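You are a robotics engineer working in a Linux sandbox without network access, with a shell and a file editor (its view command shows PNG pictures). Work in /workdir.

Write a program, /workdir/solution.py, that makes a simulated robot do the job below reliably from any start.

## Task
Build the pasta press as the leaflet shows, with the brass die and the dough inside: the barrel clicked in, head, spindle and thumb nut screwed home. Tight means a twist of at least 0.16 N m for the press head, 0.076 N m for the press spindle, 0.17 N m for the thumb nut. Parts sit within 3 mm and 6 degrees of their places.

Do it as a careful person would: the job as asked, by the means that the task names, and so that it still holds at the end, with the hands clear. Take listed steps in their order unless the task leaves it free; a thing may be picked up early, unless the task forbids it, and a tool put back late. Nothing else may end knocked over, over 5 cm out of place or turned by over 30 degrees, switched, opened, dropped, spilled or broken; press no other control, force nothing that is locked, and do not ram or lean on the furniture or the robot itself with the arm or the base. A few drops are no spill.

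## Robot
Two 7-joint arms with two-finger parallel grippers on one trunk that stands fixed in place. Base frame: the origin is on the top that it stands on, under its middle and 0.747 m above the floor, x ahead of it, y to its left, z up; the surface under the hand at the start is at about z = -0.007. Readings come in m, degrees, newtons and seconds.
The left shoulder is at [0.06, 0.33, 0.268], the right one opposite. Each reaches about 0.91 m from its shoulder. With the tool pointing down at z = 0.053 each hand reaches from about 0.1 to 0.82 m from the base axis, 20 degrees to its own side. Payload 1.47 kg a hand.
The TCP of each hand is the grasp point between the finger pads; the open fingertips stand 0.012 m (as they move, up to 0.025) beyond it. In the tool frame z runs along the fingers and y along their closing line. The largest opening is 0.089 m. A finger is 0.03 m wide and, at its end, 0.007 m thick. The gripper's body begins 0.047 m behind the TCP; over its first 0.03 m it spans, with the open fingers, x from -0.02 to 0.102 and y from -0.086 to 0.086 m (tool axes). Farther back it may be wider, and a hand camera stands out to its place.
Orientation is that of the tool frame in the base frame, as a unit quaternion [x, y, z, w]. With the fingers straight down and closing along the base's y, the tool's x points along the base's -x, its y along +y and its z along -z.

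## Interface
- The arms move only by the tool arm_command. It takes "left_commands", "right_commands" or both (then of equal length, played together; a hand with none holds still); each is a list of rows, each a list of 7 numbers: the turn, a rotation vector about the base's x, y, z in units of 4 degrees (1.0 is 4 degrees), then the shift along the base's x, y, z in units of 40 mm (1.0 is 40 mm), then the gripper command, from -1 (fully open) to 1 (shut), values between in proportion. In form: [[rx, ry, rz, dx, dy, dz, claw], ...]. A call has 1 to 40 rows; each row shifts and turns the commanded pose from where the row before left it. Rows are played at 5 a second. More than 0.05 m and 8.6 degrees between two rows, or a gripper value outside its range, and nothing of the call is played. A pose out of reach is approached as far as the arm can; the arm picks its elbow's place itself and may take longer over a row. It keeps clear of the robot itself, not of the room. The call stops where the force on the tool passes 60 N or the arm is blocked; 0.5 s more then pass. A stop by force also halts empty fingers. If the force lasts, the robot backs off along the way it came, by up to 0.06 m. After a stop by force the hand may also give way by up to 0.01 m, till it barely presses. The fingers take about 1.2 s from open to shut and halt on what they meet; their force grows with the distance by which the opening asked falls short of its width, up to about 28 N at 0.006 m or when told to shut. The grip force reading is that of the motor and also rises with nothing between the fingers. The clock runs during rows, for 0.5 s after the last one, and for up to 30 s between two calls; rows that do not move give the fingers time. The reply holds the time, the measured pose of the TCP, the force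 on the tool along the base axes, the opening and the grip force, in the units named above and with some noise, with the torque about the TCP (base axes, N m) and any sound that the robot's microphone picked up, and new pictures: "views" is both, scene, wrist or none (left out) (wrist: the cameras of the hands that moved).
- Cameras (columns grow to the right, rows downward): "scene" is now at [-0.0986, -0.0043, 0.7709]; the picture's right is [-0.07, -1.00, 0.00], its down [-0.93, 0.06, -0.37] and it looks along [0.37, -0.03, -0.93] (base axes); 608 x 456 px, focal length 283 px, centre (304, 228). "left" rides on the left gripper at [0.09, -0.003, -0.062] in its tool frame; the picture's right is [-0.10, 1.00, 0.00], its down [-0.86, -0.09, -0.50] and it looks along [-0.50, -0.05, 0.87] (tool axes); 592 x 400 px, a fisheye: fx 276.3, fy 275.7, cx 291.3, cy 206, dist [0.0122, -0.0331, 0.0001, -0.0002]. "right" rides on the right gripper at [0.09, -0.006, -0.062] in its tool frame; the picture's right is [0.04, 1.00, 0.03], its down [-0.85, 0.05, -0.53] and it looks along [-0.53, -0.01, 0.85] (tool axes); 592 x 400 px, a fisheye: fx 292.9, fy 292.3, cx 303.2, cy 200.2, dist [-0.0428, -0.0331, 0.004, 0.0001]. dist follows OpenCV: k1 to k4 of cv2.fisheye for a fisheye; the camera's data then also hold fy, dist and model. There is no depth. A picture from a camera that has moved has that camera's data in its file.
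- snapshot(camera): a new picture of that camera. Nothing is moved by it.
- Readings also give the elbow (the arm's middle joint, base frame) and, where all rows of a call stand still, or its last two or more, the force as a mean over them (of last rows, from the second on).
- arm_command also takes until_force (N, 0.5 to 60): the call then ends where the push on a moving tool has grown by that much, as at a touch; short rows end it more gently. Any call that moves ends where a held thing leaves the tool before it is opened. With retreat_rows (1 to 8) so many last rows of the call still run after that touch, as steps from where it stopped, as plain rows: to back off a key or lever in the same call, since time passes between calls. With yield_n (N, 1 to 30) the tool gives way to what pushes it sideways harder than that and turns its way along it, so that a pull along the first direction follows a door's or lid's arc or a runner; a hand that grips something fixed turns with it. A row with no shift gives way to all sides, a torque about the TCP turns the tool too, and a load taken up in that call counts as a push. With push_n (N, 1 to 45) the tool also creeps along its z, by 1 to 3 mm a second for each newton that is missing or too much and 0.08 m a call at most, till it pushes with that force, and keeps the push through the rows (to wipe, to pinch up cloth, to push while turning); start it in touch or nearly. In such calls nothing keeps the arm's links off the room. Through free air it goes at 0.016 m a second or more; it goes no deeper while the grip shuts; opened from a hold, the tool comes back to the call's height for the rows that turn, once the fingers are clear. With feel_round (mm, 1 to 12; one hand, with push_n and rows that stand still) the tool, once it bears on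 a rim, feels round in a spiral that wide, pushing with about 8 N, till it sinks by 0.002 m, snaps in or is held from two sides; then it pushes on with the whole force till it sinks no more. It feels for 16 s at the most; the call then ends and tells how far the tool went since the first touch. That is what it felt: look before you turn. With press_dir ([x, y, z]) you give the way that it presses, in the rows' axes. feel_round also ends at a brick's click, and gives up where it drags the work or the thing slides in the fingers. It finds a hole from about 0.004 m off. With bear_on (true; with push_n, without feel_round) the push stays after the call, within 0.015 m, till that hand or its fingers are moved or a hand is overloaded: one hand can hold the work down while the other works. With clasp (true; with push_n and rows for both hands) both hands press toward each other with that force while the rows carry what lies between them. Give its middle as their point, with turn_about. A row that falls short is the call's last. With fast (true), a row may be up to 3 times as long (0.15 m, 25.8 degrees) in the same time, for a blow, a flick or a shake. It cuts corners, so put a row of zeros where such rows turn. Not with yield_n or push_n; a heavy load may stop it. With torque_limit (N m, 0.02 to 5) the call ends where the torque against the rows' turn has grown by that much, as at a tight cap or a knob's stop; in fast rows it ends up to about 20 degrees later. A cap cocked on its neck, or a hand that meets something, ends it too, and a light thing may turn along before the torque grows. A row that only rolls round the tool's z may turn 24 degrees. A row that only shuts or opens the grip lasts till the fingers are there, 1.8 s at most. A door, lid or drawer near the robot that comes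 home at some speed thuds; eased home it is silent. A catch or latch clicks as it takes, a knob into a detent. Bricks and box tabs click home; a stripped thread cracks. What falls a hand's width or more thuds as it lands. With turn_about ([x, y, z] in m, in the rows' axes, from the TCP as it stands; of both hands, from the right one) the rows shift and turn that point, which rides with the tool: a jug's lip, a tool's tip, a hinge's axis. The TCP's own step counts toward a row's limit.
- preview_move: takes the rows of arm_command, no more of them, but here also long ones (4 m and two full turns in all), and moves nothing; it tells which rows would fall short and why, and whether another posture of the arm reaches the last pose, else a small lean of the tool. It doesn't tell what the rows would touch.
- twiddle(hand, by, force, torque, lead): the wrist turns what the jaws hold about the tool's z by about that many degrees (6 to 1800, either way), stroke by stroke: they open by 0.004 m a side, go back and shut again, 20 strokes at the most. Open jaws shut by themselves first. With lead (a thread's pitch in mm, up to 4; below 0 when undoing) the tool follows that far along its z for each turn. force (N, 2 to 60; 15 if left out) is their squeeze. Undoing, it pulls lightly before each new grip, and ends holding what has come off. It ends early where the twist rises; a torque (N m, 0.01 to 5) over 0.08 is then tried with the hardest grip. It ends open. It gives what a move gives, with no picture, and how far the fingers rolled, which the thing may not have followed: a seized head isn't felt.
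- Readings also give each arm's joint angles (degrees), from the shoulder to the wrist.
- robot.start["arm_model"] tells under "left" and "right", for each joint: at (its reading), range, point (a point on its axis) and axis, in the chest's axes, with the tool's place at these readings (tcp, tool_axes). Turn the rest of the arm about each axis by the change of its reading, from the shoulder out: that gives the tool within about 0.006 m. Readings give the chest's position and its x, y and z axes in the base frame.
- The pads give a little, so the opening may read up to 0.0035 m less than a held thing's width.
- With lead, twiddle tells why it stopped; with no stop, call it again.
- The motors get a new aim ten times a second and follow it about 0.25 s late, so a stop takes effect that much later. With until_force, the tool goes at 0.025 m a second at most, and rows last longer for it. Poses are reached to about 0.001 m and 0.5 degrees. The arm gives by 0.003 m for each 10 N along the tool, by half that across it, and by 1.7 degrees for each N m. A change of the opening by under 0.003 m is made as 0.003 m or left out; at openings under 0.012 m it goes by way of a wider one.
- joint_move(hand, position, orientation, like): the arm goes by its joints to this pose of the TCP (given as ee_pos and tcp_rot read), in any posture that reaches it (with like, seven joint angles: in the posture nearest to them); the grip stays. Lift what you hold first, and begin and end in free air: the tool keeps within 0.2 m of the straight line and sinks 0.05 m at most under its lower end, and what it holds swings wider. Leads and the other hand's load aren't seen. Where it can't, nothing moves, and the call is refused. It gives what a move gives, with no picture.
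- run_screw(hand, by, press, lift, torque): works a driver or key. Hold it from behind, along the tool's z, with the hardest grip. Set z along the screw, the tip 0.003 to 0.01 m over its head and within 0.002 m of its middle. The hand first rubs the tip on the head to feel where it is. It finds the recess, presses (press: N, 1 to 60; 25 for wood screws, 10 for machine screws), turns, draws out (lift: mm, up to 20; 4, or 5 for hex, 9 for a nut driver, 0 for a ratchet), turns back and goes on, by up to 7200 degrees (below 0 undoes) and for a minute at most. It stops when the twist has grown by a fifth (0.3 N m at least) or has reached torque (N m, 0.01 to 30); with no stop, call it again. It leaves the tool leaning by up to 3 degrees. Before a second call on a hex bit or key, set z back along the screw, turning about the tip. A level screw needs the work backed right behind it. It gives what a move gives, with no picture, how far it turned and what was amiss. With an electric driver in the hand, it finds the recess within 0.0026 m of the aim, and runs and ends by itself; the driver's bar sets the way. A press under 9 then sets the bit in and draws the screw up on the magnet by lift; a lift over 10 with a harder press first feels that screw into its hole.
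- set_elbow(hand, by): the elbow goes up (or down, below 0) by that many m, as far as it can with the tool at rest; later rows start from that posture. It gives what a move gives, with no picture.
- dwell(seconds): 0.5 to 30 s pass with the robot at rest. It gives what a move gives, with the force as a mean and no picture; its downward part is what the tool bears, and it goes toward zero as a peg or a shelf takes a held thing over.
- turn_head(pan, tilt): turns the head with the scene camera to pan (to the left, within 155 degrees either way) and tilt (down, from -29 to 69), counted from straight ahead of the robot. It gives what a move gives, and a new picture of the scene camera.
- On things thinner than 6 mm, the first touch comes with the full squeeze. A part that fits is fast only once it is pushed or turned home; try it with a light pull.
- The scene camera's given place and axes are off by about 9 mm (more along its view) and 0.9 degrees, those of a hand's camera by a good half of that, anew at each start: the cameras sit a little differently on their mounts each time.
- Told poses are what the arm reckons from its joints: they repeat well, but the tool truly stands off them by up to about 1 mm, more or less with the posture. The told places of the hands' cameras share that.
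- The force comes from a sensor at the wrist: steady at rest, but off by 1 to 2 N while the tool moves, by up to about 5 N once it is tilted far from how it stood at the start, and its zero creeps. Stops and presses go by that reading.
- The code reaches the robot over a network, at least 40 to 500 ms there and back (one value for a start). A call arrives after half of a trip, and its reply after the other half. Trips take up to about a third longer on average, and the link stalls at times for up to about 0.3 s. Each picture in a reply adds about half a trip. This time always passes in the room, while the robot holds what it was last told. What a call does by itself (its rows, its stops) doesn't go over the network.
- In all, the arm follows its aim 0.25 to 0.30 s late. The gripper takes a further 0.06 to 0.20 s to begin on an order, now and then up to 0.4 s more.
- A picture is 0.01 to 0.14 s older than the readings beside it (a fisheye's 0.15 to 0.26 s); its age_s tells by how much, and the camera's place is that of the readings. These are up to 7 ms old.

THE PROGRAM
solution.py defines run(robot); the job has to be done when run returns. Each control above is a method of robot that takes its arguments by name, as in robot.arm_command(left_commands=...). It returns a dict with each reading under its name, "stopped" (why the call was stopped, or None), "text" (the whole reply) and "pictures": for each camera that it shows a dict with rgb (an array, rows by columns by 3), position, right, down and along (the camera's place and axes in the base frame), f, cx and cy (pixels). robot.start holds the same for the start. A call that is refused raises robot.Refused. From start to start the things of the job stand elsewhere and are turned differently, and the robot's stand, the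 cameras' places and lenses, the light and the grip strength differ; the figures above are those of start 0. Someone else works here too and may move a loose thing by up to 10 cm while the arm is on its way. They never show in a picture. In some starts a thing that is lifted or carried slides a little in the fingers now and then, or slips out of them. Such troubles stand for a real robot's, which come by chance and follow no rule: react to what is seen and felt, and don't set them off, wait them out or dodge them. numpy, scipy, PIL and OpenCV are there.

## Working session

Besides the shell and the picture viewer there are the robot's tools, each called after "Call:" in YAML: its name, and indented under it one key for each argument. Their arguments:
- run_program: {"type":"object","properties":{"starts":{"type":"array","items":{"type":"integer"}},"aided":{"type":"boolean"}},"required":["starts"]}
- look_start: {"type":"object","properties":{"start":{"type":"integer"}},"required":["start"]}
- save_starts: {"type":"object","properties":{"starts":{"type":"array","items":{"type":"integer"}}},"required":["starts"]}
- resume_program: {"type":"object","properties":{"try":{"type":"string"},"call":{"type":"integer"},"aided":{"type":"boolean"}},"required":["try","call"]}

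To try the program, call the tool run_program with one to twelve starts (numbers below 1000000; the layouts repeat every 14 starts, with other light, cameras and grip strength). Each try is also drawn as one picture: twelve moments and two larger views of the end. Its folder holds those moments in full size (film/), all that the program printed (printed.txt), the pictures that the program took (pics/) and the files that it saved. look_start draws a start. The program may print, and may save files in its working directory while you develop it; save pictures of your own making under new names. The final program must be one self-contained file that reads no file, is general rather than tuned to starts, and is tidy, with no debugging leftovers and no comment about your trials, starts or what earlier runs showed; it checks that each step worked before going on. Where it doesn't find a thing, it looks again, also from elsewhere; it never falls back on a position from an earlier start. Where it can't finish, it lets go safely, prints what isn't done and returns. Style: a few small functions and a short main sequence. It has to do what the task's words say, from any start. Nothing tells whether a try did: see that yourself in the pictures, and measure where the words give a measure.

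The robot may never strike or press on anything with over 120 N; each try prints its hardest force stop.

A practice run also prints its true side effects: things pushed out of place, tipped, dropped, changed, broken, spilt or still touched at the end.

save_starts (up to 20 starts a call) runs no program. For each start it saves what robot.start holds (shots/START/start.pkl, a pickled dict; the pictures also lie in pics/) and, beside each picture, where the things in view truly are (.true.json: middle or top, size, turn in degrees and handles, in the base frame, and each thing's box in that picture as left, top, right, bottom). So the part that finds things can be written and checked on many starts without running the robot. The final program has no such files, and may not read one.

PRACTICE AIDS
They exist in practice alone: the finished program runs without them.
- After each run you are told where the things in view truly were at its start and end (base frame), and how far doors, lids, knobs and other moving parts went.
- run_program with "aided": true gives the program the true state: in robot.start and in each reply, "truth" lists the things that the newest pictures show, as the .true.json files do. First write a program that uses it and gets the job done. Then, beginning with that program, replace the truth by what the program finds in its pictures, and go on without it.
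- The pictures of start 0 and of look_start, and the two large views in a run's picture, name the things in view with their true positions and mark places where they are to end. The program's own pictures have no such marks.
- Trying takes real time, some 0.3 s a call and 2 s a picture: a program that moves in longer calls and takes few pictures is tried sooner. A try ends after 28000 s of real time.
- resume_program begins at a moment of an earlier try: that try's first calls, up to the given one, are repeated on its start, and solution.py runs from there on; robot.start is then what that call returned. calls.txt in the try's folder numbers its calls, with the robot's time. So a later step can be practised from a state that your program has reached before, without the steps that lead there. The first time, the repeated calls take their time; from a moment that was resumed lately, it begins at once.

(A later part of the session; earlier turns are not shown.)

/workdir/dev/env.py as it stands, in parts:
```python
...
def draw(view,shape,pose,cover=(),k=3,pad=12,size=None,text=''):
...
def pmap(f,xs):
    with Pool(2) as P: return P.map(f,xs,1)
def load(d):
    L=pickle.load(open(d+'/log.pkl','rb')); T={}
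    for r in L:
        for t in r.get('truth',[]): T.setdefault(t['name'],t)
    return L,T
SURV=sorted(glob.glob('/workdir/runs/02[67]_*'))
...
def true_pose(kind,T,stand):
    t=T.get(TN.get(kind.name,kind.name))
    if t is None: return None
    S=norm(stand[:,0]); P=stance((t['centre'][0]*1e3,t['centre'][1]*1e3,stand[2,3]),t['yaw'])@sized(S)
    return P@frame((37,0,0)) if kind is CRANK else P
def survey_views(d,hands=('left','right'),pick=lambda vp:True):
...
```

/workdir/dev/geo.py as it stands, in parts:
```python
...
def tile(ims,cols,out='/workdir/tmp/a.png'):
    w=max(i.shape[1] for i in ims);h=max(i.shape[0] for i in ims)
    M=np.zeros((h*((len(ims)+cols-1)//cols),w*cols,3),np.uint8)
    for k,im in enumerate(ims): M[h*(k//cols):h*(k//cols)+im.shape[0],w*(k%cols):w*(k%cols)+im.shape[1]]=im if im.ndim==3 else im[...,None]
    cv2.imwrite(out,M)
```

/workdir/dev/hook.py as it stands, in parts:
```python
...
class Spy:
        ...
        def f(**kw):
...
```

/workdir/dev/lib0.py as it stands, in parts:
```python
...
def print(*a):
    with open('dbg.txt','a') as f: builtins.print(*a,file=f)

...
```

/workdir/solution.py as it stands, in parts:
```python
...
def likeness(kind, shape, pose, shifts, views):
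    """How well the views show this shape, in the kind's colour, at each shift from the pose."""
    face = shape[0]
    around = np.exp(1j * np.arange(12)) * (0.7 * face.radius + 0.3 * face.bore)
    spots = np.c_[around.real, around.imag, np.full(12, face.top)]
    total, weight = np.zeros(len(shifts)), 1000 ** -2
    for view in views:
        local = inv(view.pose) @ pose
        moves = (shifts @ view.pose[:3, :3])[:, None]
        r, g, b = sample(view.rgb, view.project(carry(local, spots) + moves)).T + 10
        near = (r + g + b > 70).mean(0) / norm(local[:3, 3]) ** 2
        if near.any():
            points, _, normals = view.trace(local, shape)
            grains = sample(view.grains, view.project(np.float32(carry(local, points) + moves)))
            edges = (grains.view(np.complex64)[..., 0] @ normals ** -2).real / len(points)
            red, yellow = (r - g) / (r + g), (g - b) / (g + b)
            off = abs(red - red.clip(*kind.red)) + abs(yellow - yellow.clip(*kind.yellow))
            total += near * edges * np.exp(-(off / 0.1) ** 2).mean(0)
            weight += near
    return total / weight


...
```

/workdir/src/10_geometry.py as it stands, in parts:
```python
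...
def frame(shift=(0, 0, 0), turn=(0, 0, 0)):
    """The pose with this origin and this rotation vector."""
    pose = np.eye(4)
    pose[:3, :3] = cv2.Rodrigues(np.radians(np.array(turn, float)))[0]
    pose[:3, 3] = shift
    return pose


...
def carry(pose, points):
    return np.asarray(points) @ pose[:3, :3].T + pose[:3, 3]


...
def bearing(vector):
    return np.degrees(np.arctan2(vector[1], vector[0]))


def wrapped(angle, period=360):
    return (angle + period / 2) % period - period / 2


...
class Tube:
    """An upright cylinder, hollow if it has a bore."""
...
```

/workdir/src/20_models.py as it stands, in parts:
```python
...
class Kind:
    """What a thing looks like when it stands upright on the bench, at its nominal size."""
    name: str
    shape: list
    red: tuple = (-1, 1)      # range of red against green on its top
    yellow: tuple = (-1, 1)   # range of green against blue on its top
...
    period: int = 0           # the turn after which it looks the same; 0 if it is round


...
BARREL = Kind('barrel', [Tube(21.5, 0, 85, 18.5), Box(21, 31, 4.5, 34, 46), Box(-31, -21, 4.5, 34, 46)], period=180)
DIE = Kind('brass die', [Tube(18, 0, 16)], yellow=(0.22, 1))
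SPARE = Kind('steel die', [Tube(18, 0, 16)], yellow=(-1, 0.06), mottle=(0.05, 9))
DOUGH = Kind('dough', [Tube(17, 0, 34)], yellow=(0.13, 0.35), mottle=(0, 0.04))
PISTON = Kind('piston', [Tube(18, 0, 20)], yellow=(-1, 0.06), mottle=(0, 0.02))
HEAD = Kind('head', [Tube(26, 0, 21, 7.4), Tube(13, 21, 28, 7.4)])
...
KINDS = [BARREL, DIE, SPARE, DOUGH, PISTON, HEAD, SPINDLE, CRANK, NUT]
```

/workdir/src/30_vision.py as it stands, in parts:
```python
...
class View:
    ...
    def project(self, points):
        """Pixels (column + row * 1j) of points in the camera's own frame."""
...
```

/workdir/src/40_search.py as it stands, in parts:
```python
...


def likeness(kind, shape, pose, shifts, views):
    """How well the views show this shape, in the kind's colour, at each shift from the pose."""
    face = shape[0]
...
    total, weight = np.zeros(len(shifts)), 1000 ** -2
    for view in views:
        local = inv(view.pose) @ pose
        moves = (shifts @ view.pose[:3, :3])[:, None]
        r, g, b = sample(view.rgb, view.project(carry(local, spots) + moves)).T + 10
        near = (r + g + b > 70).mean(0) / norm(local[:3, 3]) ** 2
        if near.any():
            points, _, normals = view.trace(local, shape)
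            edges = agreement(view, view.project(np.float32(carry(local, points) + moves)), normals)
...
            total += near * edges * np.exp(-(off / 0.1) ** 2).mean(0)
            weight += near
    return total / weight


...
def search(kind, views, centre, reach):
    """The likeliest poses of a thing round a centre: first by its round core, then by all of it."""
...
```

View /workdir/tmp/a.png

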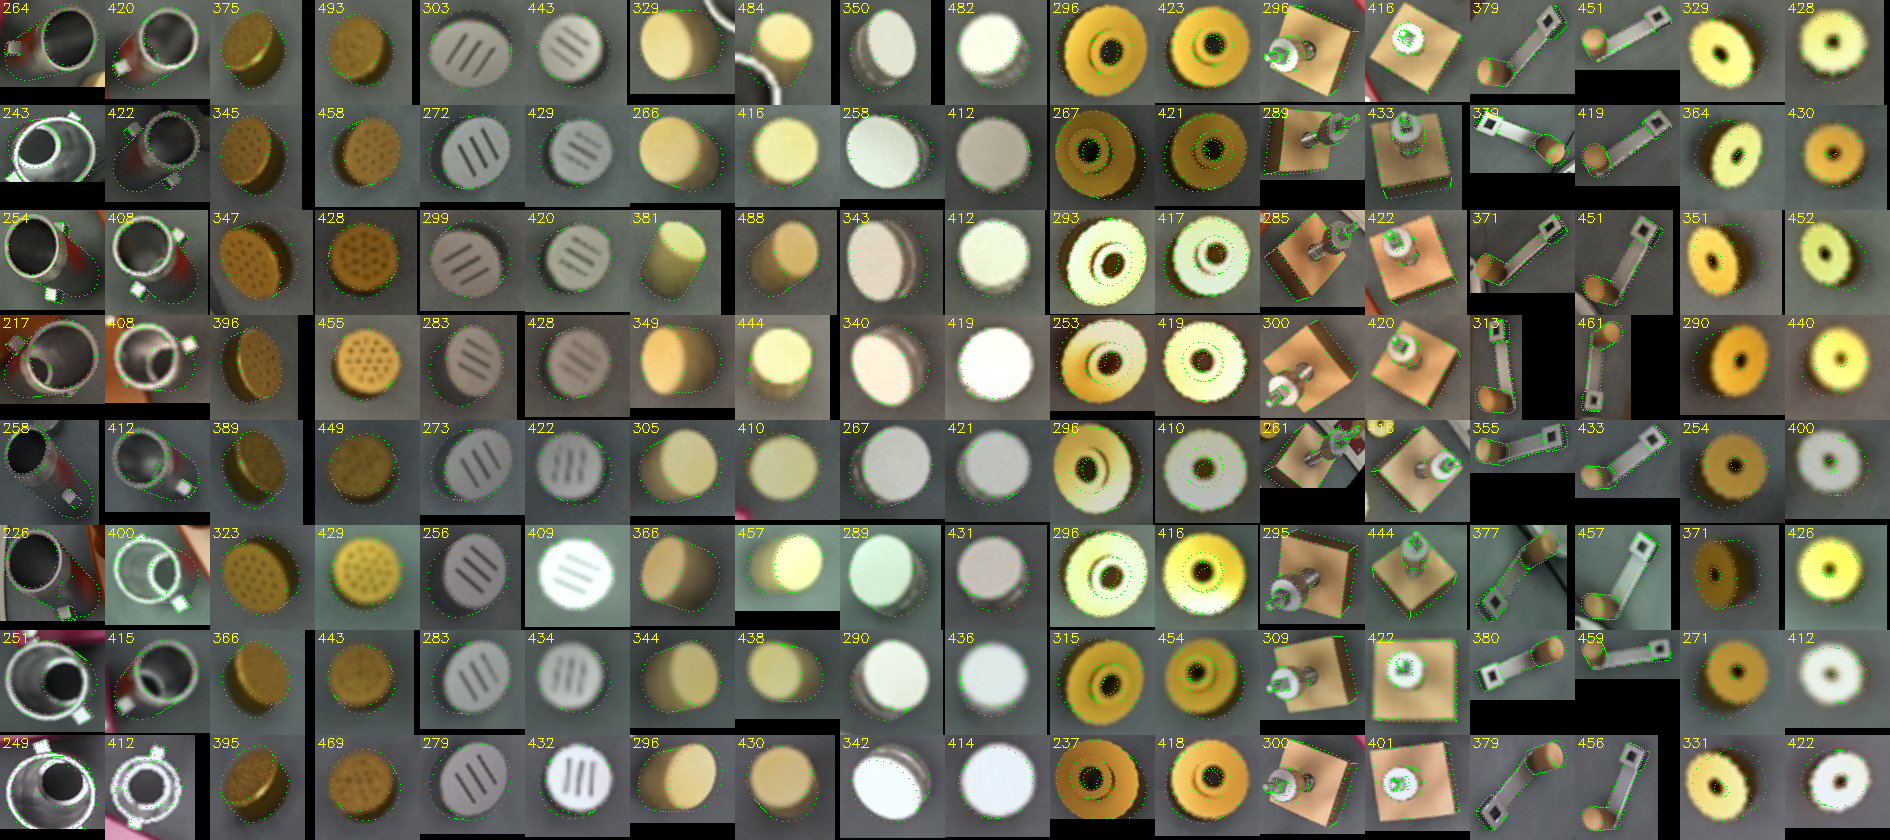

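```bash
cd /workdir && python3 - <<'EOF'
p='src/20_models.py'; s=open(p).read()
s=s.replace("""    period: int = 0 ""","""    mottle: tuple = (0, 9)    # range of the unevenness of its top's brightness
    period: int = 0 """)
s=s.replace("Kind('brass die', [Tube(18, 0, 16)])","Kind('brass die', [Tube(18, 0, 16)], yellow=(0.22, 1))")
s=s.replace("Kind('steel die', [Tube(18, 0, 16)])","Kind('steel die', [Tube(18, 0, 16)], yellow=(-1, 0.06), mottle=(0.05, 9))")
s=s.replace("Kind('dough', [Tube(17, 0, 34)])","Kind('dough', [Tube(17, 0, 34)], yellow=(0.13, 0.35), mottle=(0, 0.04))")
s=s.replace("Kind('piston', [Tube(18, 0, 20)])","Kind('piston', [Tube(18, 0, 20)], yellow=(-1, 0.06), mottle=(0, 0.02))")
open(p,'w').write(s)
p='src/40_search.py'; s=open(p).read()
s=s.replace("""    around = np.exp(1j * np.arange(12)) * (0.7 * face.radius + 0.3 * face.bore)
    spots = np.c_[around.real, around.imag, np.full(12, face.top)]
""","""    spiral = np.exp(2.4j * np.arange(24)) * np.linspace(face.bore, face.radius, 40)[8:32]
    spots = np.c_[spiral.real, spiral.imag, np.full(24, face.top)]
""")
s=s.replace("""            red, yellow = (r - g) / (r + g), (g - b) / (g + b)
            off = abs(red - red.clip(*kind.red)) + abs(yellow - yellow.clip(*kind.yellow))
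""","""            off = (outside((r - g) / (r + g), kind.red) + outside((g - b) / (g + b), kind.yellow)
                   + 3 * outside(g.std(0) / g.mean(0), kind.mottle))
""")
s='''def outside(value, limits):
    return abs(value - value.clip(*limits))


'''+s
open(p,'w').write(s)
EOF
cat > tmp/t11.py <<'EOF'
exec(open('/workdir/dev/env.py').read())
picks={'all':lambda vp:True,'mid':lambda vp:vp[1]==0 and vp[3]!=60,'high':lambda vp:vp[1]==0 and vp[2]>300 and vp[3]!=60}
def one(d):
    out=[]
    for h in pickle.load(open('/workdir/tmp/cals.pkl','rb'))[d]:
        V,T,C=survey_views(d,(h,),picks[sys.argv[1]]); stand=C[h][0]; row=[]; t=time.time()
        for k in KINDS:
            P=true_pose(k,T,stand)
            F=search(k,V,stand,390)
            if P is None: row.append('      -      '); continue
            ok=[f for f in F if norm(f[1][:2,3]-P[:2,3])<8]; bad=[f for f in F if norm(f[1][:2,3]-P[:2,3])>=20]
            e=norm(ok[0][1][:2,3]-P[:2,3]) if ok else 0
            if ok and k.period: e=max(e,abs(wrapped(bearing(ok[0][1][:,0])-bearing(P[:,0]),k.period)))
            a,b=ok[0][0] if ok else 0,bad[0][0] if bad else 0
            row.append('%2d/%2d e%3.1f%s'%(a*100,b*100,e,' !' if a<1.3*b else '  '))
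        out.append(d[-3:]+h[0]+' '+' '.join(row)+' %.0fs'%(time.time()-t))
    return out
print([k.name for k in KINDS])
for t in pmap(one,SURV): print('\n'.join(t))
EOF
export OMP_NUM_THREADS=1; time python3 tmp/t11.py mid
```

```text
['barrel', 'brass die', 'steel die', 'dough', 'piston', 'head', 'spindle', 'crank', 'thumb nut']
t10l 57/22 e1.7   75/ 0 e0.9   75/58 e0.7 ! 59/16 e0.7   81/29 e0.7   58/29 e0.9   50/16 e1.1   56/45 e1.9 ! 66/42 e2.3   28s
rt6r 57/23 e3.3   62/40 e2.5   68/59 e2.5 ! 66/26 e3.5   73/41 e2.5   60/31 e2.2   53/11 e2.2   56/38 e4.3   74/41 e2.7   23s
rt9l 57/19 e0.7   75/53 e2.5   65/43 e1.1   77/24 e0.3   56/22 e2.2   68/29 e0.3   52/10 e2.1   52/ 0 e3.0   69/44 e0.7   31s
rt9r 52/18 e1.2   54/54 e1.5 ! 66/46 e0.5   65/21 e0.5   78/24 e1.0   54/31 e0.9   54/14 e2.2   52/ 0 e1.8   74/30 e1.3   29s
100l 60/17 e1.5   78/30 e1.5   61/45 e1.5   44/20 e0.7   72/23 e0.8   51/25 e2.5   48/14 e2.9   50/25 e2.8   71/39 e3.4   31s
100r 53/16 e1.4   66/30 e1.4   74/54 e0.5   47/22 e0.6   79/20 e0.6   53/28 e1.5   49/11 e1.3   50/23 e2.7   63/38 e2.6   31s
101l 53/18 e1.4   75/39 e2.0   55/44 e1.6 ! 76/18 e2.0   53/21 e2.3   57/28 e1.8   55/13 e0.9   43/34 e3.6 ! 66/45 e1.8   30s
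101r 54/17 e1.4   65/44 e1.5   64/54 e0.8 ! 61/17 e1.2   81/19 e2.2   60/28 e2.0   55/11 e1.2   50/23 e3.9   64/44 e0.8   28s
102l 59/20 e1.4   58/35 e0.7   66/62 e1.4 ! 78/21 e2.4   69/26 e1.4   61/ 0 e2.4   54/12 e3.5   49/19 e4.0   78/45 e1.4   30s
102r 57/19 e1.2   61/50 e1.2 ! 68/73 e1.4 ! 78/20 e0.2   84/23 e1.2   64/32 e1.8   50/14 e1.2   52/20 e4.2   79/45 e0.8   31s
105l 50/19 e1.6   77/41 e0.7   58/49 e1.1 ! 62/31 e0.4   78/31 e2.1   63/29 e1.2   57/12 e0.7   49/22 e5.5   67/45 e1.0   30s
105r 53/18 e1.7   69/50 e0.5   67/44 e1.5   62/23 e1.5   70/29 e2.3   63/31 e0.8   57/ 8 e0.7   51/19 e5.3   76/41 e1.0   30s
109l 59/17 e3.1   74/41 e2.9   52/47 e0.7 ! 68/28 e0.7   65/24 e1.4   58/31 e0.9   47/15 e1.1   64/25 e2.2   75/46 e2.6   29s
109r 49/24 e2.9   54/41 e2.7   73/55 e1.5   67/21 e0.5   68/29 e1.5   60/32 e0.7   52/12 e1.1   54/29 e2.6   78/34 e1.4   30s
110l 54/21 e3.4   72/36 e1.9   62/45 e1.0   74/15 e0.9   51/40 e0.1 ! 58/27 e2.9   55/11 e1.4   64/33 e0.6   78/54 e0.9   30s
111r 56/18 e1.1   71/36 e2.4   48/46 e0.5 ! 68/24 e1.9   66/23 e0.7   63/26 e2.4   44/10 e1.6   53/24 e1.2   69/32 e2.4   27s
112l 58/22 e2.5   82/41 e1.0   61/43 e1.0   62/28 e0.2   68/24 e2.1   51/26 e1.8   51/11 e1.5   47/16 e1.5   74/46 e1.3   30s
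112r 53/18 e2.5   70/37 e1.1   74/46 e0.9   76/23 e0.1   75/20 e2.0   57/31 e2.0   50/11 e2.2   41/19 e1.5   72/40 e2.0   29s
120l 53/22 e2.0   68/34 e2.0   66/64 e0.7 ! 61/19 e0.6   88/23 e1.4   64/32 e2.2   53/16 e2.5   60/23 e3.2   71/41 e0.8   31s
120r 45/26 e1.6   55/39 e1.0   67/57 e1.0 ! 75/16 e2.2   71/28 e1.0   53/33 e1.3   57/ 9 e0.9   52/24 e3.6   76/44 e0.1   29s
127l 60/25 e2.7   77/54 e0.7   77/61 e1.3 ! 80/42 e0.7   91/40 e1.1   62/35 e0.9   51/14 e1.7   60/20 e0.4   79/55 e0.9   30s
145l 50/23 e1.8   81/ 0 e1.3   77/43 e1.1   80/21 e1.7   68/43 e2.3   54/33 e1.8   58/10 e1.8   63/28 e1.8   66/42 e1.1   28s
150l 60/20 e2.3   71/36 e3.5   72/56 e3.0 ! 64/18 e2.3   74/43 e3.0   59/28 e1.8   48/17 e1.8   56/41 e0.3   64/38 e2.8   29s
real	5m53.045s
user	11m11.558s
sys	0m1.142s
```

```bash
cd /workdir
cat > tmp/t12.py <<'EOF'
exec(open('/workdir/dev/env.py').read())
ims=[]
for d in ('/workdir/runs/026_start9','/workdir/runs/027_start111','/workdir/runs/027_start105'):
    V,T,C=survey_views(d); L,_=load(d); print(L[0]['head pan, tilt'],L[0]['pictures']['scene']['position'])
    for shape,P in (([Tube(60,-5,10),Tube(25,10,100),Tube(25,100,200)],np.eye(4)),([Tube(65,0,10),Tube(45,10,150)],frame((60,-330,0)))):
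        c=[]
        for v in V:
            l=carry(inv(v.pose),P[:3,3]+(0,0,60)); px=v.project(l)
            if 100<px.real<500 and 60<px.imag<270: c.append((norm(l),v))
        c.sort(key=lambda e:e[0])
        for dist,v in (c[0],c[len(c)//2]): ims.append(draw(v,shape,P,pad=40,size=420,text='%d'%dist))
tile(ims,4)
EOF
python3 tmp/t12.py
```

```text
[-2.8, 70.0] [-0.1014 -0.0029  0.769 ]
[-53.6, 62.4] [-0.1186 -0.0562  0.7775]
[-2.1, 70.4] [-0.1019 -0.0021  0.7686]
```

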